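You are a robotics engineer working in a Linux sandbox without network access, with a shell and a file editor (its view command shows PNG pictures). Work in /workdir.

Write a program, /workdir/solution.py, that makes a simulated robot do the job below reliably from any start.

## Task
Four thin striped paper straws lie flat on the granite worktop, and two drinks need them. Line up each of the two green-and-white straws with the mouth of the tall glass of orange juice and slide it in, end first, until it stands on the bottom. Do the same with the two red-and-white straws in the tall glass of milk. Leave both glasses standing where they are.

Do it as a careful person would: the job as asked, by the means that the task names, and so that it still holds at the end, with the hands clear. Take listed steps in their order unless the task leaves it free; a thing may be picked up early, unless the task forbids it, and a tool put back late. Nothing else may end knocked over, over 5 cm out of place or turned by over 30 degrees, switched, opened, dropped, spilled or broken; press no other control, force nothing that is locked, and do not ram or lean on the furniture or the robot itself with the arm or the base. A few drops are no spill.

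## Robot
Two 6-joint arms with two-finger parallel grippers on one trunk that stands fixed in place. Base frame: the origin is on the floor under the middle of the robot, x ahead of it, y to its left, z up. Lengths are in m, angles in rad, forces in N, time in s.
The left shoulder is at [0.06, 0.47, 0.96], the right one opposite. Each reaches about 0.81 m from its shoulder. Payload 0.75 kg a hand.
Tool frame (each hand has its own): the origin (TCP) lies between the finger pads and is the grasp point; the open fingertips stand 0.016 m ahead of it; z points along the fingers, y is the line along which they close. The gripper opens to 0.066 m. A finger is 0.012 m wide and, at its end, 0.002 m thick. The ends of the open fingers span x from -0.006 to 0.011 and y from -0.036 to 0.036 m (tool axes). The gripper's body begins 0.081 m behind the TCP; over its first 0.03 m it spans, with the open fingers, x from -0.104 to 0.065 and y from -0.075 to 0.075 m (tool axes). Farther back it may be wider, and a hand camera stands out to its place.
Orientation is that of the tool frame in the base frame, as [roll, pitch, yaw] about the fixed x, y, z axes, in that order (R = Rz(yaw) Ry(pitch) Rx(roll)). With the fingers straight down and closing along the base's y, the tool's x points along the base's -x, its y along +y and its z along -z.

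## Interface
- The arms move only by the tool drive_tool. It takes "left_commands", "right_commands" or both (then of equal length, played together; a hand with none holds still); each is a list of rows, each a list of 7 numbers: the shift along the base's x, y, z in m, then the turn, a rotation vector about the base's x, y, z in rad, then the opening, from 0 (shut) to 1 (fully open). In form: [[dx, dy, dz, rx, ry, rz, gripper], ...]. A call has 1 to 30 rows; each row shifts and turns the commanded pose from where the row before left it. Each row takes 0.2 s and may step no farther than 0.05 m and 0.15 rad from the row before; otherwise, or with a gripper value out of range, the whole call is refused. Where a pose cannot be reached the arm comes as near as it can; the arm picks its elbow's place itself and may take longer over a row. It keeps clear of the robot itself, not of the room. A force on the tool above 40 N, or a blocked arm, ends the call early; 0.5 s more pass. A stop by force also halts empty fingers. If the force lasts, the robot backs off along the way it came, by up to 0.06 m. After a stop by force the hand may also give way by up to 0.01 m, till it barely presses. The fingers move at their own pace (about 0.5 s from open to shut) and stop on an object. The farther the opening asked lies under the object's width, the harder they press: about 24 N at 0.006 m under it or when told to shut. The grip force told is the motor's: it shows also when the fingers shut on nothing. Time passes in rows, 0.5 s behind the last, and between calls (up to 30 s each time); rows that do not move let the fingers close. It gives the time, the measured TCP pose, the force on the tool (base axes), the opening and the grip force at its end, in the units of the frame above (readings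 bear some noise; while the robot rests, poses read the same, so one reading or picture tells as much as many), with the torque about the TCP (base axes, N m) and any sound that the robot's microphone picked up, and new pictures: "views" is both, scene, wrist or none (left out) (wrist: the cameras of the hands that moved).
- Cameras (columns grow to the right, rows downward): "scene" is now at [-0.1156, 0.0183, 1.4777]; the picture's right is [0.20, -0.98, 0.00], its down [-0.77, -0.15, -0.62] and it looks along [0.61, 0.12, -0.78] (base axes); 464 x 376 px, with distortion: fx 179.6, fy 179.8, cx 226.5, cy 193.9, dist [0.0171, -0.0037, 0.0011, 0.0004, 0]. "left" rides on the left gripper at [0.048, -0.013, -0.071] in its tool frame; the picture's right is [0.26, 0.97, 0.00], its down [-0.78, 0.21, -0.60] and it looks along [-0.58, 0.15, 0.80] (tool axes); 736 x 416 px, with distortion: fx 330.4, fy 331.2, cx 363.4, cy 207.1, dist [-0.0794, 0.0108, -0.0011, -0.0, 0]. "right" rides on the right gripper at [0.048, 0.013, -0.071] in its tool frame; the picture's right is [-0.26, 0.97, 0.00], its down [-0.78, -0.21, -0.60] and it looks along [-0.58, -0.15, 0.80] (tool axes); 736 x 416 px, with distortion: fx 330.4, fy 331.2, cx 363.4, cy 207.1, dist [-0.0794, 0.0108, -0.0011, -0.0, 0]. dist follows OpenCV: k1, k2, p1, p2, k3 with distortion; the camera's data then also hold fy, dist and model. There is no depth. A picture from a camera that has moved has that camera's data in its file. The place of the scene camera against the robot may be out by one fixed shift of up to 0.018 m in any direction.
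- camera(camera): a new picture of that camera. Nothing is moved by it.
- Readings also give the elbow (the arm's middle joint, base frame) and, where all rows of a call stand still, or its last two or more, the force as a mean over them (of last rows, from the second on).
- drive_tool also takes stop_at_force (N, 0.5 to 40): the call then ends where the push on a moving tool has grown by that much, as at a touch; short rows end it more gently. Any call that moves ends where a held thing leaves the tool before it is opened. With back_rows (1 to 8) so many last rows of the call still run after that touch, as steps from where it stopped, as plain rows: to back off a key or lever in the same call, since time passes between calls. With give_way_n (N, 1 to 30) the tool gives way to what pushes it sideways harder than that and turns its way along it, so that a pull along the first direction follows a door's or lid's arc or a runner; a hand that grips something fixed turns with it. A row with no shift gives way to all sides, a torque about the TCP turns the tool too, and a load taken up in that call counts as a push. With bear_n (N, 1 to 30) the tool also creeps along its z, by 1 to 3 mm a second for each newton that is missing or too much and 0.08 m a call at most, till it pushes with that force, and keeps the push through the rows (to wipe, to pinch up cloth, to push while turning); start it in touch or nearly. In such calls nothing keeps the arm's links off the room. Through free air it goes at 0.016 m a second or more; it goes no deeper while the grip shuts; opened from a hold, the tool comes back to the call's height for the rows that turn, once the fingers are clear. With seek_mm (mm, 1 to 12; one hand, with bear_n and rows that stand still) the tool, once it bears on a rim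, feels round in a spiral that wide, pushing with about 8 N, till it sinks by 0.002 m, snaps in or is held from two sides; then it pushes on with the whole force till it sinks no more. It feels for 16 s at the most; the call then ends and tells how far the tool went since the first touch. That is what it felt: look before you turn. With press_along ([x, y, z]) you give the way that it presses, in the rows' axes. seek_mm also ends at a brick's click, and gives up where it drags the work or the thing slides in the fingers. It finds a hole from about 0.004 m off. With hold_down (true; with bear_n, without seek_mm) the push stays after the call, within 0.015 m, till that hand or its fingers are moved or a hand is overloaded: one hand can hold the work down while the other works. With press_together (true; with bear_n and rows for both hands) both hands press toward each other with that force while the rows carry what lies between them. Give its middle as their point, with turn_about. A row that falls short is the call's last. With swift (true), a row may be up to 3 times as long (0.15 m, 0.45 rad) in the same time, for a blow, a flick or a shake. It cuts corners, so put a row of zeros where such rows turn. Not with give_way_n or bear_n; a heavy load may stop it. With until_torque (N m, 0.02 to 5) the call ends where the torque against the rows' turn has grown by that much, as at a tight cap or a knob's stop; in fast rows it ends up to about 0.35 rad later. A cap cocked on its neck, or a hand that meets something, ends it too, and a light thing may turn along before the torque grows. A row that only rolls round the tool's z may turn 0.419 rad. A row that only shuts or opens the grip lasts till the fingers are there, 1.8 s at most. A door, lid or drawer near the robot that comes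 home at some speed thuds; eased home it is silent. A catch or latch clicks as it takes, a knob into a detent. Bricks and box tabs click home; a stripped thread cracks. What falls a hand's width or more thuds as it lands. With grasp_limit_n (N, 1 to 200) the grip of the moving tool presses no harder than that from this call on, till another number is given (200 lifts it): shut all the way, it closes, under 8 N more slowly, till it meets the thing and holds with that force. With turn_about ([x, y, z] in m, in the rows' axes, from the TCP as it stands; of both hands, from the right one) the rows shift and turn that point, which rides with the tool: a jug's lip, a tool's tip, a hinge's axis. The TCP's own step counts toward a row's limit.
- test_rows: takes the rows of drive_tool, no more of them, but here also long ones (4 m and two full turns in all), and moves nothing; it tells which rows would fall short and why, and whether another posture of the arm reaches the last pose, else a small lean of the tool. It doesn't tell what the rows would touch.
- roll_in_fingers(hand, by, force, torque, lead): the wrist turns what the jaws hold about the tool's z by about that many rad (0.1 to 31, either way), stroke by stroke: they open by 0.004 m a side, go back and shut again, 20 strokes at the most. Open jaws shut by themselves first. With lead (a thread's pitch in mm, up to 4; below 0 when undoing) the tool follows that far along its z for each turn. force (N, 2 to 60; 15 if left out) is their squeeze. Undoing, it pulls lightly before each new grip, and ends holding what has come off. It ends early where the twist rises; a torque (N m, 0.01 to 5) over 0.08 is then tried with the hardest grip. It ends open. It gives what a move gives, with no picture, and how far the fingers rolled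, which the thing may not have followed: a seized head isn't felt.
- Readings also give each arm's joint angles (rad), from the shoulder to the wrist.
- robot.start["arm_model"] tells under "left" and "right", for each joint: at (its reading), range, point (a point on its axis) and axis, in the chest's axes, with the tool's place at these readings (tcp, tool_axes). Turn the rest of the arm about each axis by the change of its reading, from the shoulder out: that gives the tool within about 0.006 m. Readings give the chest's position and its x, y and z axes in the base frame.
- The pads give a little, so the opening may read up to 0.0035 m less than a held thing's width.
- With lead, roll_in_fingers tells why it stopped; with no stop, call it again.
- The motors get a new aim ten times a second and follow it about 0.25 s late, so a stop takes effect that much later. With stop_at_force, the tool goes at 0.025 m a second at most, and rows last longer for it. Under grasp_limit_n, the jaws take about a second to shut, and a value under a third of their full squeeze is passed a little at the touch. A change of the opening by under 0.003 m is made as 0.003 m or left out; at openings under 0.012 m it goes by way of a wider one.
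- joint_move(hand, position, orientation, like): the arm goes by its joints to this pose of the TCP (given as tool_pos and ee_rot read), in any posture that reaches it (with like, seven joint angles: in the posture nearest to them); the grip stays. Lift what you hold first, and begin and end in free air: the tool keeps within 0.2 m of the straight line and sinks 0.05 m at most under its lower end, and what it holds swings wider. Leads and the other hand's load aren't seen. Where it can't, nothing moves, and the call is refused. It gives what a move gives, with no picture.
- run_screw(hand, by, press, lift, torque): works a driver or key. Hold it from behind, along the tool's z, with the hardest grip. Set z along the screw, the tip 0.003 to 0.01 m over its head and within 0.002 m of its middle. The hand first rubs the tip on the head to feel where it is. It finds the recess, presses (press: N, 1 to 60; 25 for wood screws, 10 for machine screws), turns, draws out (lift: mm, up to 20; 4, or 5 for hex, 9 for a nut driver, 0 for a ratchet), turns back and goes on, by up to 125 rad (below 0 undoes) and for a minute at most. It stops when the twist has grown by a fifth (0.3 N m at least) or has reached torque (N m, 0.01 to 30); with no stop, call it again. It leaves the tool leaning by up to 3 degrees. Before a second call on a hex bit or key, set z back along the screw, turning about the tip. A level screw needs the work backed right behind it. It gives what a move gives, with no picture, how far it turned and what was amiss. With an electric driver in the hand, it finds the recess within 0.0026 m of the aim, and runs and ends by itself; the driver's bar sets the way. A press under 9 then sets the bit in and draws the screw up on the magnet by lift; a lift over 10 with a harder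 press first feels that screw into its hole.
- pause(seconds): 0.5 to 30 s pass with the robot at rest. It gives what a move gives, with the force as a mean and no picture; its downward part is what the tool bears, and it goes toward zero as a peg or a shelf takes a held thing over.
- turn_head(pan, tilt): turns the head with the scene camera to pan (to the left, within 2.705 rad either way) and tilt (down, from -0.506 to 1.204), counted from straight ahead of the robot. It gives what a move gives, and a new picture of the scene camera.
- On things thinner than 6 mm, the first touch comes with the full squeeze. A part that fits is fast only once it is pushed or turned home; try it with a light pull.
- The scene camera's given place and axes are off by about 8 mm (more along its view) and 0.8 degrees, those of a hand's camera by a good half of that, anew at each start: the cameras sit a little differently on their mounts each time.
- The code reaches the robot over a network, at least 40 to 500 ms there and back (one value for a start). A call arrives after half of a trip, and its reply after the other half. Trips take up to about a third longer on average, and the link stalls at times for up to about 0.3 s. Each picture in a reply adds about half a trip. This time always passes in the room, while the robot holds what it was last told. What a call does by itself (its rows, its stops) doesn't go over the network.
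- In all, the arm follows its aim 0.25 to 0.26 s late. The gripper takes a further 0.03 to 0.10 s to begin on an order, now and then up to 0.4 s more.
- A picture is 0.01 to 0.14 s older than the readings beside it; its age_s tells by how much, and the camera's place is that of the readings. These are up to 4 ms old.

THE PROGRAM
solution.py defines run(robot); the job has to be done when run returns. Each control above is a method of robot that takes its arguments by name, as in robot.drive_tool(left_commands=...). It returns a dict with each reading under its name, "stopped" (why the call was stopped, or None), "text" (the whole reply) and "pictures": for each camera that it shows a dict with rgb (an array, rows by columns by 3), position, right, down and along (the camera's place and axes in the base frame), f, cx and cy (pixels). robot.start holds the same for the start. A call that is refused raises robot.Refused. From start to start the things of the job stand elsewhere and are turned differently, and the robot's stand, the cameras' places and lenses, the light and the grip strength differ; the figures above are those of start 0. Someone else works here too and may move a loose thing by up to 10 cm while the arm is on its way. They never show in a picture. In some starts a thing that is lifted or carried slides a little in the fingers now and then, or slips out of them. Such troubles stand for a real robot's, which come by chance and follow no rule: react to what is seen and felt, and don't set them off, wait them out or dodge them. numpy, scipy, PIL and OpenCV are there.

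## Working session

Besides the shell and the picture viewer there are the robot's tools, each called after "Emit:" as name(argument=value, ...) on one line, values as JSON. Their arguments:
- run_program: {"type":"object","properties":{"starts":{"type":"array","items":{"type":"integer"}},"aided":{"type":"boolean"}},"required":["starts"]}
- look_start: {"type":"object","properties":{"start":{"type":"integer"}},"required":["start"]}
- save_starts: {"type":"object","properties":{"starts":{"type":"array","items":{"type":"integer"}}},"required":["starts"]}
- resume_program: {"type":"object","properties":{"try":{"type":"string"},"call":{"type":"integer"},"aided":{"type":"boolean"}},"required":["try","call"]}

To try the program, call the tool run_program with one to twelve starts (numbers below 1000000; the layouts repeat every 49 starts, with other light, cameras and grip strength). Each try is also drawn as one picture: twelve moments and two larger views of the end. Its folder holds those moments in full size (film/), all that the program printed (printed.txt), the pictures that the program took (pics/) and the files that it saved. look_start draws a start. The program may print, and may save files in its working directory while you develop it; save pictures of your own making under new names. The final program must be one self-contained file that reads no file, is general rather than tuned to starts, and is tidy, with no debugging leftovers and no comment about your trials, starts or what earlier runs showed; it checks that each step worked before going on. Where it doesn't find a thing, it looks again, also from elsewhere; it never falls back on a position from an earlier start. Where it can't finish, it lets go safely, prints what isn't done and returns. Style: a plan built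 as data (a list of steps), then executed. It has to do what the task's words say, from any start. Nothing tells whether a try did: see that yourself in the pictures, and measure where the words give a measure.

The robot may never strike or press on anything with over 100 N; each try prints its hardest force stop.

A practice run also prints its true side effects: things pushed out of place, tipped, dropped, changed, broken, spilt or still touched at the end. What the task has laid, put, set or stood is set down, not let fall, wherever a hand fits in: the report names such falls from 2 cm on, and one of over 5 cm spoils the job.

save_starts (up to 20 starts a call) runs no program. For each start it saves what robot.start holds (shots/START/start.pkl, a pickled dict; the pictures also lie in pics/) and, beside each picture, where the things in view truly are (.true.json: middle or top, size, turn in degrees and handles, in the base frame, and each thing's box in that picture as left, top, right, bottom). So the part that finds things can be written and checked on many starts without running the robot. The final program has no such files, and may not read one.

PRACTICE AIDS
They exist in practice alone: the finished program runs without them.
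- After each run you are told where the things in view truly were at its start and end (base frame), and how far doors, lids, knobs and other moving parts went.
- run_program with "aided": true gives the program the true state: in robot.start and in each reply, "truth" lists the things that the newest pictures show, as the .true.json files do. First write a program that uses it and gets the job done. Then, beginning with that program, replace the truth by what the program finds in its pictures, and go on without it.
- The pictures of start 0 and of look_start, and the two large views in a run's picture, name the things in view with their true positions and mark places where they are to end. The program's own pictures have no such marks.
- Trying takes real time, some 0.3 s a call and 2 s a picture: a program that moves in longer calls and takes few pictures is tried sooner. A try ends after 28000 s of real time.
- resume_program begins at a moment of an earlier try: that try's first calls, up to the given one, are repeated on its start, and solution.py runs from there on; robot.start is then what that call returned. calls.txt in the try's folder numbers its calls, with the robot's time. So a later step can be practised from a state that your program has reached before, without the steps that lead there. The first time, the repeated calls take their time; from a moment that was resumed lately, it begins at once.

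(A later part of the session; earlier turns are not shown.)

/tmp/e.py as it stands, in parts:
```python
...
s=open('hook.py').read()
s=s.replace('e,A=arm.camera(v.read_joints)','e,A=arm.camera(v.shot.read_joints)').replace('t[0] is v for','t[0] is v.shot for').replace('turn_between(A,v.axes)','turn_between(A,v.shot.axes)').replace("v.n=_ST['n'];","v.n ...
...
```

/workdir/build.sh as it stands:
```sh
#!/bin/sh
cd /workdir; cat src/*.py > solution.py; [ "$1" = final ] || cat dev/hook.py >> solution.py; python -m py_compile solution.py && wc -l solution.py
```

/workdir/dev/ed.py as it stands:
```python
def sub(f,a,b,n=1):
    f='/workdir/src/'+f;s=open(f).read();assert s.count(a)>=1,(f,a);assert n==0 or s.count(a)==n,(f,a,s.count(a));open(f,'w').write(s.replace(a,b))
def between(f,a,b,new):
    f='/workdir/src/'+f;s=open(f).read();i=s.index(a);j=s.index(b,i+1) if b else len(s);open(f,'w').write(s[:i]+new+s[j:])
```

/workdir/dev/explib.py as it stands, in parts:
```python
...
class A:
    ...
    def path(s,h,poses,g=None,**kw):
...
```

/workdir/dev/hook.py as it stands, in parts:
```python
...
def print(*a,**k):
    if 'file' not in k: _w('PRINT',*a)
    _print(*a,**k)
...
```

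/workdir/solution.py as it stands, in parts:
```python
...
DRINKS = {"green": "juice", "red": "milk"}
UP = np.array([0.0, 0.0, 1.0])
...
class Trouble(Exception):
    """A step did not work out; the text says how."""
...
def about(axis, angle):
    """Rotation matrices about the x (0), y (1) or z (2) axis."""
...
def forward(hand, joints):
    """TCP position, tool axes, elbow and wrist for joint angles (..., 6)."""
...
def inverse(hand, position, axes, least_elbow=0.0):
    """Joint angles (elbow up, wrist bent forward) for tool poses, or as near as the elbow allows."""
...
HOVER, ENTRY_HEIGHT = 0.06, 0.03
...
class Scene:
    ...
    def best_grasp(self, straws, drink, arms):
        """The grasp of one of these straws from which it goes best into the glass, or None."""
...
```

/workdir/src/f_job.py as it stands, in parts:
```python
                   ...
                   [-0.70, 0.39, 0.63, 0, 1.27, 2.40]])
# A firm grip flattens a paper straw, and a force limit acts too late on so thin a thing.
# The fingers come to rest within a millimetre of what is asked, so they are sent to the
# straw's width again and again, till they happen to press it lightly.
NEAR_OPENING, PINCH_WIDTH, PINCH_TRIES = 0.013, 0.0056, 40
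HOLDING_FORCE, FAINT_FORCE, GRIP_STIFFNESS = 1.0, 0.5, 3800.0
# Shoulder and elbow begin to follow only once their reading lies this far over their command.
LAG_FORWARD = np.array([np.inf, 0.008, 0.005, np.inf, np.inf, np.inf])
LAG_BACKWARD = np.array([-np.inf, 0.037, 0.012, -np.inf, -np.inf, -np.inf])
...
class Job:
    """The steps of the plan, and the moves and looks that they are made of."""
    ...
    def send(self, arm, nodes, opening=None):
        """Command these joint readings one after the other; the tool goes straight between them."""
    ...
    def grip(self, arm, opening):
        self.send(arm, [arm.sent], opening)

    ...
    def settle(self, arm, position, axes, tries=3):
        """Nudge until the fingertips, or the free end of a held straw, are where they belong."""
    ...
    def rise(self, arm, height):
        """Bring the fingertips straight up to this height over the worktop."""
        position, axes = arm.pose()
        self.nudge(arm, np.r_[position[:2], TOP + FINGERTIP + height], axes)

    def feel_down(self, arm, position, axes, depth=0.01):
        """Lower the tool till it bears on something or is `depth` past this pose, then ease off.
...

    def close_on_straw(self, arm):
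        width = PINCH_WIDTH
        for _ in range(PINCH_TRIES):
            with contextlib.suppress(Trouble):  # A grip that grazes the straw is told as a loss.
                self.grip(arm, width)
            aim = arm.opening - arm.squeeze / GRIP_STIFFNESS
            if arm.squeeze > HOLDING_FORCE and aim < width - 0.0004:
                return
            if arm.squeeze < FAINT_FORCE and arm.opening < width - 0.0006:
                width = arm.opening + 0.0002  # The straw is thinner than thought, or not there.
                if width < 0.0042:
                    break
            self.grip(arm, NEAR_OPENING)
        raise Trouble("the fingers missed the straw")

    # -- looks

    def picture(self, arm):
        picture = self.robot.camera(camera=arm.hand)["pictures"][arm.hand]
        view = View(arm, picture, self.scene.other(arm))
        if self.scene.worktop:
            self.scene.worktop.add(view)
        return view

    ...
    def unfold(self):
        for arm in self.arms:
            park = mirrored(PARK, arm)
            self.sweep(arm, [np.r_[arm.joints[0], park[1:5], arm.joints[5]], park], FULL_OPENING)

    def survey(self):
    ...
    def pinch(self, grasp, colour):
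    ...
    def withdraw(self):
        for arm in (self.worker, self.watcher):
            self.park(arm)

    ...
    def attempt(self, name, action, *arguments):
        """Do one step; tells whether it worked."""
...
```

Emit:
run_program(starts=[13,15,16,17,31,7])

```text
start 13: the program ran to its end; ended at 870 s after 905 calls; force stops 0; side effects: straws straw3 broken; straws straw4 broken; picture: runs/033_start13/film.png
truly, at the start (base frame, m): paper straw middle [0.5, 0.25, 0.903], turned -90.0 degrees; glass top [0.556, 0.076, 0.914], turned -18.0 degrees; paper straw middle [0.383, 0.287, 0.903], turned -130.0 degrees; paper straw middle [0.373, -0.053, 0.903], turned -73.0 degrees; glass top [0.598, -0.079, 0.914], turned 0.0 degrees; paper straw middle [0.57, -0.183, 0.903], turned 17.0 degrees; tall glass middle [0.556, 0.076, 0.975], turned -18.0 degrees; tall glass middle [0.598, -0.079, 0.975], turned 0.0 degrees; top island storage unit drawer middle [0.502, -0.12, 0.78], slid to 0.0 (shut 0.0, open 0.475); top island utensil unit drawer middle [0.502, 0.98, 0.78], slid to 0.0 (shut 0.0, open 0.475)
truly, at the end (base frame, m): paper straw middle [0.503, 0.253, 0.902], turned -90.0 degrees; glass top [0.556, 0.076, 0.914], turned -18.0 degrees; paper straw middle [0.391, 0.294, 0.903], turned -131.0 degrees; paper straw middle [0.37, -0.056, 0.903], turned -76.0 degrees; glass top [0.598, -0.079, 0.914], turned 0.0 degrees; paper straw middle [0.58, -0.174, 0.903], turned 21.0 degrees; tall glass middle [0.598, -0.079, 0.975], turned 0.0 degrees; dial middle [0.61, -0.33, 0.948], turned to 0.0 degrees (shut 0.0, open 355.0); kitchen timer middle [0.61, -0.33, 0.917], turned -80.0 degrees; top island storage unit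 drawer middle [0.502, -0.12, 0.78], slid to 0.0 (shut 0.0, open 0.475); kitchen scale tare button middle [0.73, -0.329, 0.919], slid to -0.0 (shut 0.0, open 0.002); tall glass middle [0.556, 0.076, 0.975], turned -18.0 degrees; kitchen scale middle [0.82, -0.28, 0.909], turned -94.0 degrees; second island storage unit drawer middle [0.502, -0.12, 0.636], slid to 0.0 (shut 0.0, open 0.475); teaspoon middle [0.88, -0.04, 0.907], turned -10.0 degrees
truly, parts that move: top island storage unit drawer slides from 0 (shut) to 475 (open) mm: 0 at the start, 0 to 0 on the way, 0 at the end; top island utensil unit drawer slides from 0 (shut) to 475 (open) mm: 0 at the start, 0 to 0 on the way, 0 at the end; dial turns from 0 (shut) to 355 (open) degrees: 0 at the start, 0 to 0 on the way, 0 at the end; kitchen scale tare button slides from 0 (shut) to 2 (open) mm: -0 at the start, -0 to -0 on the way, -0 at the end; right island crockery cupboard door turns from 0 (shut) to 108 (open) degrees: 0 at the start, 0 to 0 on the way, 0 at the end; peeler swivel turns from -30 (shut) to 30 (open) degrees: 18.7 at the start, 18.7 to 18.7 on the way, 18.7 at the end; second island storage unit drawer slides from 0 (shut) to 475 (open) mm: 0 at the start, 0 to 0 on the way, 0 at the end; third island storage unit drawer slides from 0 (shut) to 475 (open) mm: 0 at the start, 0 to 0 on the way, 0 at the end

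start 15: the program ran to its end; ended at 995 s after 828 calls; force stops 0; side effects: straws straw3 broken; straws straw4 broken; picture: runs/033_start15/film.png
truly, at the start (base frame, m): paper straw middle [0.566, 0.113, 0.903], turned -8.0 degrees; glass top [0.485, -0.009, 0.914], turned 16.0 degrees; paper straw middle [0.347, 0.211, 0.903], turned -88.0 degrees; paper straw middle [0.344, -0.083, 0.903], turned 152.0 degrees; glass top [0.664, -0.133, 0.914], turned 168.0 degrees; paper straw middle [0.556, -0.251, 0.903], turned 7.0 degrees; tall glass middle [0.485, -0.009, 0.975], turned 16.0 degrees; top island storage unit drawer middle [0.502, -0.17, 0.78], slid to 0.0 (shut 0.0, open 0.475); tall glass middle [0.664, -0.133, 0.975], turned 168.0 degrees; dial middle [0.61, -0.38, 0.948], turned to 0.0 degrees (shut 0.0, open 355.0); kitchen timer middle [0.61, -0.38, 0.917], turned -80.0 degrees; top island utensil unit drawer middle [0.502, 0.93, 0.78], slid to 0.0 (shut 0.0, open 0.475); mango middle [0.679, 0.952, 0.926], turned -21.0 degrees; carrot middle [0.769, 0.666, 0.914], turned 164.0 degrees
truly, at the end (base frame, m): paper straw middle [0.571, 0.12, 0.902], turned 0.0 degrees; glass top [0.485, -0.009, 0.914], turned 16.0 degrees; paper straw middle [0.351, 0.218, 0.903], turned -89.0 degrees; paper straw middle [0.348, -0.077, 0.903], turned 154.0 degrees; glass top [0.664, -0.133, 0.914], turned 168.0 degrees; paper straw middle [0.558, -0.249, 0.903], turned 9.0 degrees; dial middle [0.61, -0.38, 0.948], turned to 0.0 degrees (shut 0.0, open 355.0); kitchen timer middle [0.61, -0.38, 0.917], turned -80.0 degrees; tall glass middle [0.664, -0.133, 0.975], turned 168.0 degrees; top island storage unit drawer middle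 [0.502, -0.17, 0.78], slid to 0.0 (shut 0.0, open 0.475); tall glass middle [0.485, -0.009, 0.975], turned 16.0 degrees; kitchen scale middle [0.82, -0.33, 0.909], turned -94.0 degrees; second island storage unit drawer middle [0.502, -0.17, 0.636], slid to 0.0 (shut 0.0, open 0.475)
truly, parts that move: top island storage unit drawer slides from 0 (shut) to 475 (open) mm: 0 at the start, 0 to 0 on the way, 0 at the end; dial turns from 0 (shut) to 355 (open) degrees: 0 at the start, 0 to 0 on the way, 0 at the end; top island utensil unit drawer slides from 0 (shut) to 475 (open) mm: 0 at the start, 0 to 0 on the way, 0 at the end; kitchen scale tare button slides from 0 (shut) to 2 (open) mm: -0 at the start, -0 to -0 on the way, -0 at the end; right island crockery cupboard door turns from 0 (shut) to 108 (open) degrees: 0 at the start, 0 to 0 on the way, 0 at the end; peeler swivel turns from -30 (shut) to 30 (open) degrees: 18.7 at the start, 18.7 to 18.7 on the way, 18.7 at the end; second island storage unit drawer slides from 0 (shut) to 475 (open) mm: 0 at the start, 0 to 0 on the way, 0 at the end; third island storage unit drawer slides from 0 (shut) to 475 (open) mm: 0 at the start, 0 to 0 on the way, 0 at the end
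x: the right arm stopped: stopped in row 1 (right hand): the held thing left the tool; the commanded pose is now the measured one

start 16: the program ran to its end; ended at 914 s after 948 calls; force stops 0; side effects: straws straw1 broken; straws straw3 broken; straws straw7 broken; picture: runs/033_start16/film.png
truly, at the start (base frame, m): paper straw middle [0.431, 0.321, 0.903], turned -70.0 degrees; glass top [0.574, 0.208, 0.914], turned 53.0 degrees; paper straw middle [0.328, 0.253, 0.903], turned -90.0 degrees; paper straw middle [0.348, -0.186, 0.903], turned 175.0 degrees; glass top [0.625, -0.025, 0.914], turned -139.0 degrees; paper straw middle [0.429, -0.263, 0.903], turned -3.0 degrees; tall glass middle [0.574, 0.208, 0.975], turned 53.0 degrees; tall glass middle [0.625, -0.025, 0.975], turned -139.0 degrees; top island storage unit drawer middle [0.502, -0.12, 0.78], slid to 0.0 (shut 0.0, open 0.475); dial middle [0.61, -0.33, 0.948], turned to 0.0 degrees (shut 0.0, open 355.0); kitchen timer middle [0.61, -0.33, 0.917], turned -80.0 degrees
truly, at the end (base frame, m): paper straw middle [0.432, 0.324, 0.903], turned -72.0 degrees; glass top [0.574, 0.208, 0.914], turned 53.0 degrees; paper straw middle [0.324, 0.254, 0.903], turned -90.0 degrees; paper straw middle [0.354, -0.183, 0.903], turned 179.0 degrees; glass top [0.625, -0.025, 0.914], turned -139.0 degrees; paper straw middle [0.428, -0.262, 0.903], turned -3.0 degrees; dial middle [0.61, -0.33, 0.948], turned to 0.0 degrees (shut 0.0, open 355.0); kitchen timer middle [0.61, -0.33, 0.917], turned -80.0 degrees; top island storage unit drawer middle [0.502, -0.12, 0.78], slid to 0.0 (shut 0.0, open 0.475); tall glass middle [0.625, -0.025, 0.975], turned -139.0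 degrees; kitchen scale middle [0.82, -0.28, 0.909], turned -94.0 degrees; second island storage unit drawer middle [0.502, -0.12, 0.636], slid to 0.0 (shut 0.0, open 0.475)
truly, parts that move: top island storage unit drawer slides from 0 (shut) to 475 (open) mm: 0 at the start, 0 to 0 on the way, 0 at the end; dial turns from 0 (shut) to 355 (open) degrees: 0 at the start, 0 to 0 on the way, 0 at the end; kitchen scale tare button slides from 0 (shut) to 2 (open) mm: -0 at the start, -0 to -0 on the way, -0 at the end; right island crockery cupboard door turns from 0 (shut) to 108 (open) degrees: 0 at the start, 0 to 0 on the way, 0 at the end; second island storage unit drawer slides from 0 (shut) to 475 (open) mm: 0 at the start, 0 to 0 on the way, 0 at the end

start 17: the program ran to its end; ended at 1016 s after 898 calls; force stops 0; side effects: none; picture: runs/033_start17/film.png
truly, at the start (base frame, m): paper straw middle [0.469, 0.192, 0.903], turned -92.0 degrees; glass top [0.562, 0.135, 0.914], turned 65.0 degrees; paper straw middle [0.417, 0.289, 0.903], turned -103.0 degrees; paper straw middle [0.381, 0.001, 0.903], turned 100.0 degrees; glass top [0.474, -0.077, 0.914], turned 43.0 degrees; paper straw middle [0.51, -0.307, 0.903], turned -82.0 degrees; tall glass middle [0.474, -0.077, 0.975], turned 43.0 degrees; tall glass middle [0.562, 0.135, 0.975], turned 65.0 degrees; top island storage unit drawer middle [0.502, -0.12, 0.78], slid to 0.0 (shut 0.0, open 0.475); dial middle [0.61, -0.33, 0.948], turned to 0.0 degrees (shut 0.0, open 355.0); kitchen timer middle [0.61, -0.33, 0.917], turned -80.0 degrees
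truly, at the end (base frame, m): paper straw middle [0.464, 0.186, 0.903], turned -93.0 degrees; paper straw middle [0.419, 0.292, 0.903], turned -104.0 degrees; paper straw middle [0.375, -0.003, 0.903], turned 98.0 degrees; glass top [0.474, -0.077, 0.914], turned 43.0 degrees; paper straw middle [0.5, -0.313, 0.903], turned -87.0 degrees; tall glass middle [0.474, -0.077, 0.975], turned 43.0 degrees; tall glass middle [0.562, 0.135, 0.975], turned 65.0 degrees; top island storage unit drawer middle [0.502, -0.12, 0.78], slid to 0.0 (shut 0.0, open 0.475); second island storage unit drawer middle [0.502, -0.12, 0.636], slid to 0.0 (shut 0.0, open 0.475)
truly, parts that move: top island storage unit drawer slides from 0 (shut) to 475 (open) mm: 0 at the start, 0 to 0 on the way, 0 at the end; dial turns from 0 (shut) to 355 (open) degrees: 0 at the start, 0 to 0 on the way, 0 at the end; kitchen scale tare button slides from 0 (shut) to 2 (open) mm: -0 at the start, -0 to -0 on the way, -0 at the end; second island storage unit drawer slides from 0 (shut) to 475 (open) mm: 0 at the start, 0 to 0 on the way, 0 at the end; third island storage unit drawer slides from 0 (shut) to 475 (open) mm: 0 at the start, 0 to 0 on the way, 0 at the end

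start 31: the program ran to its end; ended at 790 s after 780 calls; force stops 0; side effects: none; picture: runs/033_start31/film.png
truly, at the start (base frame, m): paper straw middle [0.511, 0.231, 0.903], turned 114.0 degrees; glass top [0.675, 0.147, 0.914], turned 27.0 degrees; paper straw middle [0.515, 0.057, 0.903], turned 39.0 degrees; paper straw middle [0.46, -0.119, 0.903], turned -38.0 degrees; glass top [0.658, -0.026, 0.914], turned -91.0 degrees; paper straw middle [0.596, -0.235, 0.903], turned 11.0 degrees; tall glass middle [0.675, 0.147, 0.975], turned 27.0 degrees; tall glass middle [0.658, -0.026, 0.975], turned -91.0 degrees
truly, at the end (base frame, m): paper straw middle [0.509, 0.224, 0.903], turned 114.0 degrees; glass top [0.675, 0.147, 0.914], turned 27.0 degrees; paper straw middle [0.527, 0.041, 0.903], turned 37.0 degrees; paper straw middle [0.466, -0.115, 0.902], turned -34.0 degrees; glass top [0.658, -0.026, 0.914], turned -91.0 degrees; paper straw middle [0.599, -0.248, 0.903], turned 4.0 degrees; dial middle [0.71, -0.33, 0.948], turned to 0.0 degrees (shut 0.0, open 355.0); kitchen timer middle [0.71, -0.33, 0.917], turned -80.0 degrees; top island storage unit drawer middle [0.602, -0.12, 0.78], slid to 0.0 (shut 0.0, open 0.475); tall glass middle [0.658, -0.026, 0.975], turned -91.0 degrees; kitchen scale tare button middle [0.83, -0.329, 0.919], slid to -0.0 (shut 0.0, open 0.002); second island storage unit drawer middle [0.602, -0.12, 0.636], slid to 0.0 (shut 0.0, open 0.475); kitchen scale middle [0.92, -0.28, 0.909], turned -94.0 degrees; tall glass middle [0.675, 0.147, 0.975], turned 27.0 degrees
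truly, parts that move: dial turns from 0 (shut) to 355 (open) degrees: 0 at the start, 0 to 0 on the way, 0 at the end; top island storage unit drawer slides from 0 (shut) to 475 (open) mm: 0 at the start, 0 to 0 on the way, 0 at the end; second island storage unit drawer slides from 0 (shut) to 475 (open) mm: 0 at the start, 0 to 0 on the way, 0 at the end; right island crockery cupboard door turns from 0 (shut) to 108 (open) degrees: 0 at the start, 0 to 0 on the way, 0 at the end; kitchen scale tare button slides from 0 (shut) to 2 (open) mm: -0 at the start, -0 to -0 on the way, -0 at the end; third island storage unit drawer slides from 0 (shut) to 475 (open) mm: 0 at the start, 0 to 0 on the way, 0 at the end

start 7: the program ran to its end; ended at 857 s after 900 calls; force stops 0; side effects: straws straw4 broken; picture: runs/033_start7/film.png
truly, at the start (base frame, m): paper straw middle [0.429, 0.18, 0.903], turned -178.0 degrees; glass top [0.588, 0.021, 0.914], turned -62.0 degrees; paper straw middle [0.358, 0.103, 0.903], turned 13.0 degrees; paper straw middle [0.387, -0.214, 0.903], turned -43.0 degrees; glass top [0.651, -0.082, 0.914], turned 148.0 degrees; paper straw middle [0.633, -0.241, 0.903], turned 81.0 degrees; tall glass middle [0.588, 0.021, 0.975], turned -62.0 degrees; top island storage unit drawer middle [0.502, -0.22, 0.78], slid to 0.0 (shut 0.0, open 0.475); tall glass middle [0.651, -0.082, 0.975], turned 148.0 degrees; dial middle [0.61, -0.43, 0.948], turned to 0.0 degrees (shut 0.0, open 355.0); kitchen timer middle [0.61, -0.43, 0.917], turned -80.0 degrees
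truly, at the end (base frame, m): paper straw middle [0.432, 0.173, 0.903], turned 177.0 degrees; glass top [0.588, 0.021, 0.914], turned -62.0 degrees; paper straw middle [0.365, 0.108, 0.903], turned 14.0 degrees; paper straw middle [0.378, -0.231, 0.903], turned -51.0 degrees; glass top [0.651, -0.082, 0.914], turned 148.0 degrees; paper straw middle [0.632, -0.242, 0.902], turned 84.0 degrees; dial middle [0.61, -0.43, 0.948], turned to 0.0 degrees (shut 0.0, open 355.0); kitchen timer middle [0.61, -0.43, 0.917], turned -80.0 degrees; kitchen scale tare button middle [0.73, -0.429, 0.919], slid to -0.0 (shut 0.0, open 0.002); kitchen scale middle [0.82, -0.38, 0.909], turned -94.0 degrees; tall glass middle [0.651, -0.082, 0.975], turned 148.0 degrees; top island storage unit drawer middle [0.502, -0.22, 0.78], slid to 0.0 (shut 0.0, open 0.475); teaspoon middle [0.88, -0.14, 0.907], turned -10.0 degrees; tall glass middle [0.588, 0.021, 0.975], turned -62.0 degrees; second island storage unit drawer middle [0.502, -0.22, 0.636], slid to 0.0 (shut 0.0, open 0.475); vegetable peeler middle [0.757, 0.06, 0.943], turned -150.0 degrees
truly, parts that move: top island storage unit drawer slides from 0 (shut) to 475 (open) mm: 0 at the start, 0 to 0 on the way, 0 at the end; dial turns from 0 (shut) to 355 (open) degrees: 0 at the start, 0 to 0 on the way, 0 at the end; kitchen scale tare button slides from 0 (shut) to 2 (open) mm: -0 at the start, -0 to -0 on the way, -0 at the end; right island crockery cupboard door turns from 0 (shut) to 108 (open) degrees: 0 at the start, 0 to 0 on the way, 0 at the end; second island storage unit drawer slides from 0 (shut) to 475 (open) mm: 0 at the start, 0 to 0 on the way, 0 at the end
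```

```bash
cd /workdir; cat > dev/t46.py <<'E'
import pickle,sys,glob,numpy as np
from scipy.spatial.transform import Rotation as Ro
rows=[]
for d in sorted(glob.glob('/workdir/runs/%s_start*'%sys.argv[1])):
    S=pickle.load(open(d+'/ser.pkl','rb'));med=np.median([o[4] for s in S for o in s[4]]);last=None;n=0;hit=False
    print(d[-11:],'med %.1f'%med)
    for col,k,(p,R),(p2,R2),out in S:
        if k==0: last=None;n+=1;hit=False
        yaw=side=np.nan
        if last is not None:
            yaw=np.degrees(Ro.from_matrix(R@last[1].T).as_rotvec()[2]);side=(p+R@[0,0,.013]-last[0]-last[1]@[0,0,.013])@R[:,1]*1e3
        last=(p2,R2)
        ev=[o for o in out if o[4]>med+.42 or o[3]>8 or not o[5]]
        rows.append((yaw,side,bool(ev),hit))
        if ev: print('  straw',n,'k',k,'yaw %.1f side %.1f roll %.0f'%(yaw,side,np.degrees(R[2,1])),'(dented before)' if hit else '',' | '.join('#%d %.1f>%.1f/%.1f %.1fs'%o[:5] for o in out));hit=True
X=np.array(rows,float);X=X[X[:,3]==0]
print('first',np.isnan(X[:,0]).sum(),X[np.isnan(X[:,0]),2].sum())
for lo,hi in((0,2),(2,4),(4,6),(6,8),(8,20)):
    m=(abs(X[:,0])>=lo)&(abs(X[:,0])<hi);print('yaw',lo,hi,m.sum(),X[m,2].sum())
for lo,hi in((0,1),(1,2),(2,4),(4,20)):
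    m=(abs(X[:,1])>=lo)&(abs(X[:,1])<hi);print('side',lo,hi,m.sum(),X[m,2].sum())
E
python dev/t46.py 033
```

```text
033_start13 med 1.0
  straw 1 k 5 yaw -6.4 side -3.0 roll 0  #137 13.2>4.6/0.0 1.7s
  straw 2 k 4 yaw 5.6 side 3.9 roll -8  #360 13.0>5.9/0.1 1.8s | #362 12.5>4.8/0.0 0.9s
  straw 2 k 13 yaw -6.8 side 0.6 roll -8 (dented before) #458 12.3>5.7/0.0 1.5s | #460 12.1>5.7/0.1 1.0s | #462 11.7>5.3/0.1 1.0s
  straw 3 k 2 yaw 8.0 side 5.1 roll 0  #512 13.0>5.1/0.0 1.7s
  straw 4 k 12 yaw 12.1 side 8.2 roll 0  #882 13.2>4.8/0.1 1.6s
033_start15 med 1.2
  straw 2 k 9 yaw -10.0 side 1.4 roll -8  #350 13.1>6.1/0.0 1.9s | #352 13.3>6.6/0.0 1.3s | #354 12.6>5.2/0.0 1.2s
  straw 3 k 3 yaw -6.4 side -2.5 roll 0  #462 13.8>6.5/0.1 2.0s | #464 12.6>5.2/0.0 1.2s
  straw 4 k 4 yaw 3.7 side 1.7 roll 0  #698 13.9>5.1/0.0 1.8s
033_start16 med 1.0
  straw 1 k 3 yaw -10.1 side -1.6 roll 0  #83 13.9>5.9/0.0 1.7s | #85 12.4>5.0/0.3 0.8s
  straw 2 k 5 yaw -6.0 side -5.9 roll 0  #346 14.0>4.3/0.2 1.7s
  straw 3 k 3 yaw -10.4 side -4.6 roll 0  #522 13.9>5.8/0.0 1.5s | #524 11.9>5.4/0.0 0.9s
033_start17 med 1.1
  straw 2 k 1 yaw -6.0 side -4.1 roll 0  #307 13.9>5.6/0.9 1.7s
  straw 2 k 6 yaw 11.9 side 0.4 roll 0 (dented before) #379 13.9>5.3/0.4 1.9s
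  straw 2 k 8 yaw 8.0 side -0.1 roll -0 (dented before) #411 13.3>6.8/1.0 1.2s | #413 12.1>5.3/0.6 1.7s
  straw 2 k 11 yaw -7.9 side -5.4 roll 0 (dented before) #456 13.9>5.0/0.7 1.7s
  straw 3 k 7 yaw -9.8 side -5.0 roll 0  #604 12.7>5.3/0.1 1.7s
  straw 3 k 11 yaw -7.8 side -4.5 roll 0 (dented before) #652 13.9>6.2/1.3 1.2s | #654 12.7>5.9/0.0 1.6s | #656 12.4>7.1/1.0 1.2s | #658 12.7>5.3/0.2 1.1s
  straw 4 k 6 yaw 6.5 side 5.0 roll -0  #786 13.0>6.2/0.8 1.0s | #788 13.0>6.5/1.1 1.2s | #790 11.8>7.1/2.7 1.4s | #792 12.7>5.9/0.3 5.8s | #794 12.7>5.9/1.2 1.0s
  straw 4 k 10 yaw 4.4 side 5.4 roll 0 (dented before) #857 13.0>4.3/16.5 1.0s
  straw 4 k 12 yaw 8.1 side 2.0 roll -0 (dented before) #878 13.0>6.5/0.4 1.1s | #880 13.3>5.0/0.7 1.7s
033_start31 med 1.0
  straw 1 k 0 yaw nan side nan roll -14  #45 12.3>6.3/0.1 1.0s | #47 12.9>5.9/0.2 5.7s | #49 12.9>5.6/0.6 1.0s
  straw 2 k 4 yaw 7.8 side 5.5 roll -0  #274 12.9>5.9/1.2 5.6s | #276 12.9>5.6/0.0 1.0s
  straw 2 k 6 yaw 6.3 side 2.3 roll -0 (dented before) #300 13.3>4.9/21.7 0.9s
  straw 2 k 8 yaw 8.1 side 0.1 roll 0 (dented before) #328 13.3>7.0/1.7 1.1s | #330 12.9>5.9/1.2 5.5s | #332 12.9>5.9/0.1 1.0s | #334 12.6>5.3/0.3 1.0s
  straw 3 k 4 yaw 5.9 side 1.9 roll 0  #477 14.3>4.6/0.2 1.7s
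/033_start7 med 0.9
  straw 4 k 1 yaw -6.0 side 4.0 roll -15  #764 12.9>6.0/0.1 1.7s | #766 12.3>6.6/0.0 0.9s | #768 12.3>6.6/0.1 0.8s | #770 12.0>6.0/0.1 0.9s | #772 12.6>5.4/0.1 0.8s
  straw 4 k 11 yaw -6.6 side 0.9 roll -14 (dented before) #869 13.2>6.3/0.5 0.8s | #871 13.2>6.3/0.1 0.9s | #873 12.9>5.7/0.1 3.0s | #875 12.6>5.7/0.3 1.0s | #877 12.6>5.4/0.6 0.9s
first 24 1.0
yaw 0 2 26 0.0
yaw 2 4 31 1.0
yaw 4 6 30 5.0
yaw 6 8 47 5.0
yaw 8 20 30 5.0
side 0 1 17 0.0
side 1 2 28 4.0
side 2 4 65 4.0
side 4 20 54 8.0
```

```bash
cd /workdir; cat > dev/t47.py <<'E'
import pickle,sys,glob,numpy as np
from scipy.spatial.transform import Rotation as Ro
rows=[]
for d in sorted(glob.glob('/workdir/runs/%s_start*'%sys.argv[1])):
    S=pickle.load(open(d+'/ser.pkl','rb'));med=np.median([o[4] for s in S for o in s[4]]);last=None;hit=False
    for col,k,(p,R),(p2,R2),out in S:
        if k==0: last=None;hit=False
        yaw=np.nan
        if last is not None: yaw=np.degrees(Ro.from_matrix(R@last[1].T).as_rotvec()[2])
        last=(p2,R2)
        for j,o in enumerate(out):
            ev=med+2>o[4]>med+.42 or o[3]>8 or not o[5]
            y=o[1];c=2*(y+round(8.8-y))-12
            if not hit: rows.append((abs(yaw),j,y,c,o[2],o[3],ev))
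            hit|=ev
X=np.array(rows,float);X=X[(X[:,0]>3.5)&(X[:,1]==0)]
for lo in np.arange(4.5,6.7,.2):
    m=(X[:,3]>=lo)&(X[:,3]<lo+.2);print('ctrl %.1f'%(lo+.1),m.sum(),int(X[m,6].sum()),' '.join('%.0f:%.1f/%.1f%s'%(x[0],x[4],x[5],'*'*int(x[6])) for x in X[m]))
E
python dev/t47.py 033; python - <<'E'
import pickle,numpy as np
A=pickle.load(open('/tmp/A.pkl','rb'))
S=[x for x in A if x['g']==5.6 and x['run'][:3] in('028','029','030','032')]
c=np.array([2*(x['y']+round(8.8-x['y']))-12 for x in S]);x=np.array([s['x'] for s in S]);f=np.array([s['f'] for s in S]);f0=np.array([s['f0'] for s in S]);y=np.array([s['y'] for s in S])
aim=x-f/3.8
for v in np.unique(c.round(1)):
    m=(abs(c-v)<.01)&(f<8)
    print(v,m.sum(),'aim pct',np.percentile(aim[m],[5,25,50,75,95]).round(2),'x',np.percentile(x[m],[5,50,95]).round(2),'f',np.percentile(f[m],[5,50,95]).round(2))
E
```

```text
ctrl 4.6 7 1 6:6.8/0.6 4:7.0/0.8 8:5.6/1.1 8:6.5/3.7 4:5.9/3.1 6:5.3/1.2 6:4.6/0.2*
ctrl 4.8 12 0 6:4.6/0.1 4:5.5/2.1 8:5.5/1.3 6:5.5/1.1 8:5.5/1.6 12:5.5/2.0 7:5.3/1.7 10:5.3/2.2 10:5.7/2.2 6:5.4/2.6 6:7.8/3.9 4:7.2/2.5
ctrl 5.0 9 0 4:6.8/3.7 6:5.5/1.9 9:5.5/1.3 10:5.4/2.2 7:5.7/2.0 12:5.4/1.9 8:5.4/1.5 5:5.1/1.0 5:5.4/1.6
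ctrl 5.2 16 0 7:5.7/1.1 5:5.5/0.6 6:6.5/2.8 12:5.6/0.3 6:6.2/2.6 10:6.2/1.3 4:6.2/2.1 4:5.3/0.1 10:5.3/0.8 8:5.6/1.9 4:5.6/1.1 6:5.6/1.1 5:5.6/0.2 6:5.6/1.2 9:5.4/0.1 13:5.1/0.0
ctrl 5.4 11 1 7:5.9/1.3 6:5.6/1.2 12:6.0/2.2 6:5.6/1.3 4:5.6/1.3 4:5.8/1.2 4:5.6/0.6 10:5.3/0.1* 10:6.3/1.9 4:6.0/3.3 6:6.0/2.7
ctrl 5.6 7 1 4:5.9/1.1 6:6.5/0.1* 6:6.0/1.9 7:6.6/2.6 4:6.3/1.7 8:6.3/2.6 8:6.0/1.7
ctrl 5.8 21 5 7:7.3/3.3 6:6.2/2.6 4:5.1/0.0* 10:5.9/0.0* 6:6.7/3.0 10:5.9/1.3 10:5.8/0.0* 6:7.1/3.1 6:5.6/0.9* 4:6.5/2.5 4:7.1/3.6 6:7.1/1.9 8:0.0/4.3 12:5.9/0.1 8:5.9/0.4 6:6.3/0.1 12:6.3/0.3 8:5.9/1.2 6:6.6/0.8 7:6.0/0.8 6:6.0/0.1*
ctrl 6.0 12 4 6:4.8/0.2 6:5.9/0.1* 6:6.4/0.7 8:5.1/0.0* 4:7.0/3.2 6:4.3/0.2* 6:6.5/1.7 8:5.9/0.1 6:6.2/1.0 6:6.2/0.8 4:4.3/16.5* 8:6.3/1.1
ctrl 6.2 6 1 10:6.1/0.0* 8:6.5/0.9 8:7.0/1.8 7:6.6/1.1 8:7.2/2.4 12:6.6/1.8
ctrl 6.4 12 2 6:4.6/0.0* 4:6.4/0.1 12:4.8/0.1* 10:7.4/2.5 6:5.4/2.2 6:7.7/3.8 8:6.9/2.8 6:6.3/0.6 7:7.5/3.1 7:5.4/3.0 5:5.4/2.7 10:7.8/3.5
ctrl 6.6 14 1 8:6.5/1.2 9:6.6/0.1 12:7.1/0.9 4:6.6/0.0 4:4.6/0.0 10:4.6/0.0 12:4.9/0.0 6:4.9/21.7* 7:5.3/2.1 4:7.3/2.4 5:6.6/0.7 6:5.3/1.9 4:4.9/1.4 8:4.6/0.0
4.6 41 aim pct [4.79 4.92 5.3  6.51 7.39] x [5.3 5.9 8.4] f [0.  1.9 3.6]
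4.8 94 aim pct [4.74 4.87 5.07 5.2  5.55] x [4.96 5.5  6.5 ] f [0.1  1.7  3.73]
5.0 158 aim pct [4.8  5.03 5.19 5.36 5.67] x [5.3 5.6 6.5] f [0.2 1.6 3.7]
5.2 171 aim pct [4.99 5.16 5.31 5.49 5.79] x [5.3 5.6 6.6] f [0.1  1.2  3.85]
5.4 58 aim pct [5.22 5.32 5.51 5.62 5.85] x [5.5 5.9 6.6] f [0.09 1.45 3.41]
5.6 76 aim pct [5.32 5.48 5.71 5.98 6.31] x [5.48 6.1  7.1 ] f [0.1  1.55 3.22]
5.8 150 aim pct [5.52 5.7  5.87 6.05 6.4 ] x [5.6  6.   7.21] f [0.  0.6 3.7]
6.0 100 aim pct [5.69 5.87 5.99 6.18 6.42] x [5.8 6.2 7.2] f [0.  0.8 3.4]
6.2 85 aim pct [5.98 6.16 6.38 6.55 7.01] x [6.1  6.8  7.88] f [0.  1.7 4.9]
6.4 114 aim pct [4.76 6.17 6.35 6.57 6.84] x [5.3  6.6  7.63] f [0.   0.75 3.37]
6.6 143 aim pct [4.67 4.84 5.27 6.53 6.78] x [5.3  6.2  7.28] f [0.  1.7 2.7]
```

```bash
cd /workdir; cat dev/ed.py; python - <<'E'
import sys;sys.path.insert(0,'dev')
from ed import *
f='src/f_job.py'
between(f,'    def close_on_straw(self, arm):','    # -- looks','''    def ease_off(self, arm):
        """Take the weight off the fingertips, till they no longer drag on the worktop."""
        for _ in range(6):
            if arm.squeeze < DRAG_FORCE:
                return
            position, axes, _, _ = forward(arm.hand, arm.sent)
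            self.send(arm, [inverse(arm.hand, position + 0.003 * UP, axes)])

    def close_on_straw(self, arm):
        width = PINCH_WIDTH
        self.ease_off(arm)
        for _ in range(PINCH_TRIES):
            narrowest = width - 0.00085
            aim = narrowest + (2 * arm.opening - narrowest) % AIM_STEP
            with contextlib.suppress(Trouble):  # A grip that grazes the straw is told as a loss.
                self.grip(arm, max(aim + 0.0006, width))
            if arm.opening > width + 0.0004:
                self.ease_off(arm)
            if arm.squeeze > HOLDING_FORCE and arm.opening - arm.squeeze / GRIP_STIFFNESS < width - 0.0004:
                return
            if arm.squeeze < FAINT_FORCE and arm.opening < width - 0.0006:
                width = arm.opening + 0.0002  # The straw is thinner than thought, or not there.
                if width < 0.0042:
                    break
            self.grip(arm, NEAR_OPENING)
        raise Trouble("the fingers missed the straw")

''')
sub(f,'''# A firm grip flattens a paper straw, and a force limit acts too late on so thin a thing.
# The fingers come to rest within a millimetre of what is asked, so they are sent to the
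# straw's width again and again, till they happen to press it lightly.
NEAR_OPENING, PINCH_WIDTH, PINCH_TRIES = 0.013, 0.0056, 40
HOLDING_FORCE, FAINT_FORCE, GRIP_STIFFNESS = 1.0, 0.5, 3800.0
''','''# A firm grip flattens a paper straw, and a force limit acts too late on so thin a thing.
# Near shut, the fingers can aim only at twice their last opening less whole steps, and they
# squeeze fully if they rest on a thing wider than asked.  So a little more than their aim is
# asked, again and again, till that aim lies just under the straw's width.
NEAR_OPENING, PINCH_WIDTH, AIM_STEP, PINCH_TRIES = 0.013, 0.0056, 0.002, 40
HOLDING_FORCE, DRAG_FORCE, FAINT_FORCE, GRIP_STIFFNESS = 1.0, 0.7, 0.5, 3800.0
''')
E
grep -n "def ease_off" -A30 src/f_job.py | tail -8
cat > dev/exp_grip5.py <<'E'

_SER=[];_close=Job.close_on_straw
def _series(self,arm):
    p,R=arm.pose();rnd=np.random.default_rng(len(_SER)+int(p[0]*1e5));yaw=0.;side=0.;P=p.copy();R0=R.copy()
    for k in range(12):
        pose=arm.pose();n0=_ST['n'];ok=True
        try: _close(self,arm)
        except Trouble as t: ok=False;print(t)
        _SER.append((self.load_colour,k,pose,arm.pose(),n0,_ST['n'],ok,arm.hand));_pk.dump(_SER,open('ser.pkl','wb'))
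        self.attempt('x','grip',arm,.026)
        self.rise(arm,.010)
        if k<11:
            yaw=-np.sign(yaw+1e-9)*rnd.choice([2,3,4,6]);side=-np.sign(side+1e-9)*rnd.choice([0.1,1.5,3])*1e-3
            R=about(2,np.radians(yaw))@R0;p=P+side*R0[:,1]
            self.settle(arm,p+.008*UP,R,2)
            self.feel_down(arm,p,R);self.grip(arm,.013)
    self.rise(arm,HOVER+.02)
    raise Trouble('series done')
Job.close_on_straw=_series
def _run(robot):
    job=Job(robot);job.unfold();job.survey()
    for colour in DRINKS:
        for straw in list(job.scene.lying[colour]):
            try:
                job.withdraw()
                g=job.scene.best_grasp([straw],DRINKS[colour],job.arms)
                if g: job.pinch(g,colour)
            except Trouble as t:
                if 'series' not in str(t): print(colour,t)
                job.attempt('r','recover')
E
./build.sh; cat dev/exp_grip5.py >> solution.py; python -m py_compile solution.py
```

```text
def sub(f,a,b,n=1):
    f='/workdir/src/'+f;s=open(f).read();assert s.count(a)>=1,(f,a);assert n==0 or s.count(a)==n,(f,a,s.count(a));open(f,'w').write(s.replace(a,b))
def between(f,a,b,new):
    f='/workdir/src/'+f;s=open(f).read();i=s.index(a);j=s.index(b,i+1) if b else len(s);open(f,'w').write(s[:i]+new+s[j:])
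1595 solution.py
Traceback (most recent call last):
  File "<stdin>", line 4, in <module>
  File "/workdir/dev/ed.py", line 4, in between
    f='/workdir/src/'+f;s=open(f).read();i=s.index(a);j=s.index(b,i+1) if b else len(s);open(f,'w').write(s[:i]+new+s[j:])
                          ~~~~^^^
FileNotFoundError: [Errno 2] No such file or directory: '/workdir/src/src/f_job.py'
```

```bash
cd /workdir; python - <<'E'
import sys;sys.path.insert(0,'dev')
from ed import *
f='f_job.py'
between(f,'    def close_on_straw(self, arm):','    # -- looks','''    def ease_off(self, arm):
        """Take the weight off the fingertips, till they no longer drag on the worktop."""
        for _ in range(6):
            if arm.squeeze < DRAG_FORCE:
                return
            position, axes, _, _ = forward(arm.hand, arm.sent)
            self.send(arm, [inverse(arm.hand, position + 0.003 * UP, axes)])

    def close_on_straw(self, arm):
        width = PINCH_WIDTH
        self.ease_off(arm)
        for _ in range(PINCH_TRIES):
            narrowest = width - 0.00085
            aim = narrowest + (2 * arm.opening - narrowest) % AIM_STEP
            with contextlib.suppress(Trouble):  # A grip that grazes the straw is told as a loss.
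                self.grip(arm, max(aim + 0.0006, width))
            if arm.squeeze > HOLDING_FORCE and arm.opening - arm.squeeze / GRIP_STIFFNESS < width - 0.0004:
                return
            if arm.squeeze < FAINT_FORCE and arm.opening < width - 0.0006:
                width = arm.opening + 0.0002  # The straw is thinner than thought, or not there.
                if width < 0.0042:
                    break
            if arm.opening > width + 0.0004:
                self.ease_off(arm)
            self.grip(arm, NEAR_OPENING)
        raise Trouble("the fingers missed the straw")

''')
sub(f,'''# A firm grip flattens a paper straw, and a force limit acts too late on so thin a thing.
# The fingers come to rest within a millimetre of what is asked, so they are sent to the
# straw's width again and again, till they happen to press it lightly.
NEAR_OPENING, PINCH_WIDTH, PINCH_TRIES = 0.013, 0.0056, 40
HOLDING_FORCE, FAINT_FORCE, GRIP_STIFFNESS = 1.0, 0.5, 3800.0
''','''# A firm grip flattens a paper straw, and a force limit acts too late on so thin a thing.
# Near shut, the fingers can aim only at twice their last opening less whole steps, and they
# squeeze fully if they rest on a thing wider than asked.  So a little more than their aim is
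# asked, again and again, till that aim lies just under the straw's width.
NEAR_OPENING, PINCH_WIDTH, AIM_STEP, PINCH_TRIES = 0.013, 0.0056, 0.002, 40
HOLDING_FORCE, DRAG_FORCE, FAINT_FORCE, GRIP_STIFFNESS = 1.0, 0.7, 0.5, 3800.0
''')
E
./build.sh; cat dev/exp_grip5.py >> solution.py; python -m py_compile solution.py; grep -c ease_off solution.py
```

```text
1608 solution.py
3
```

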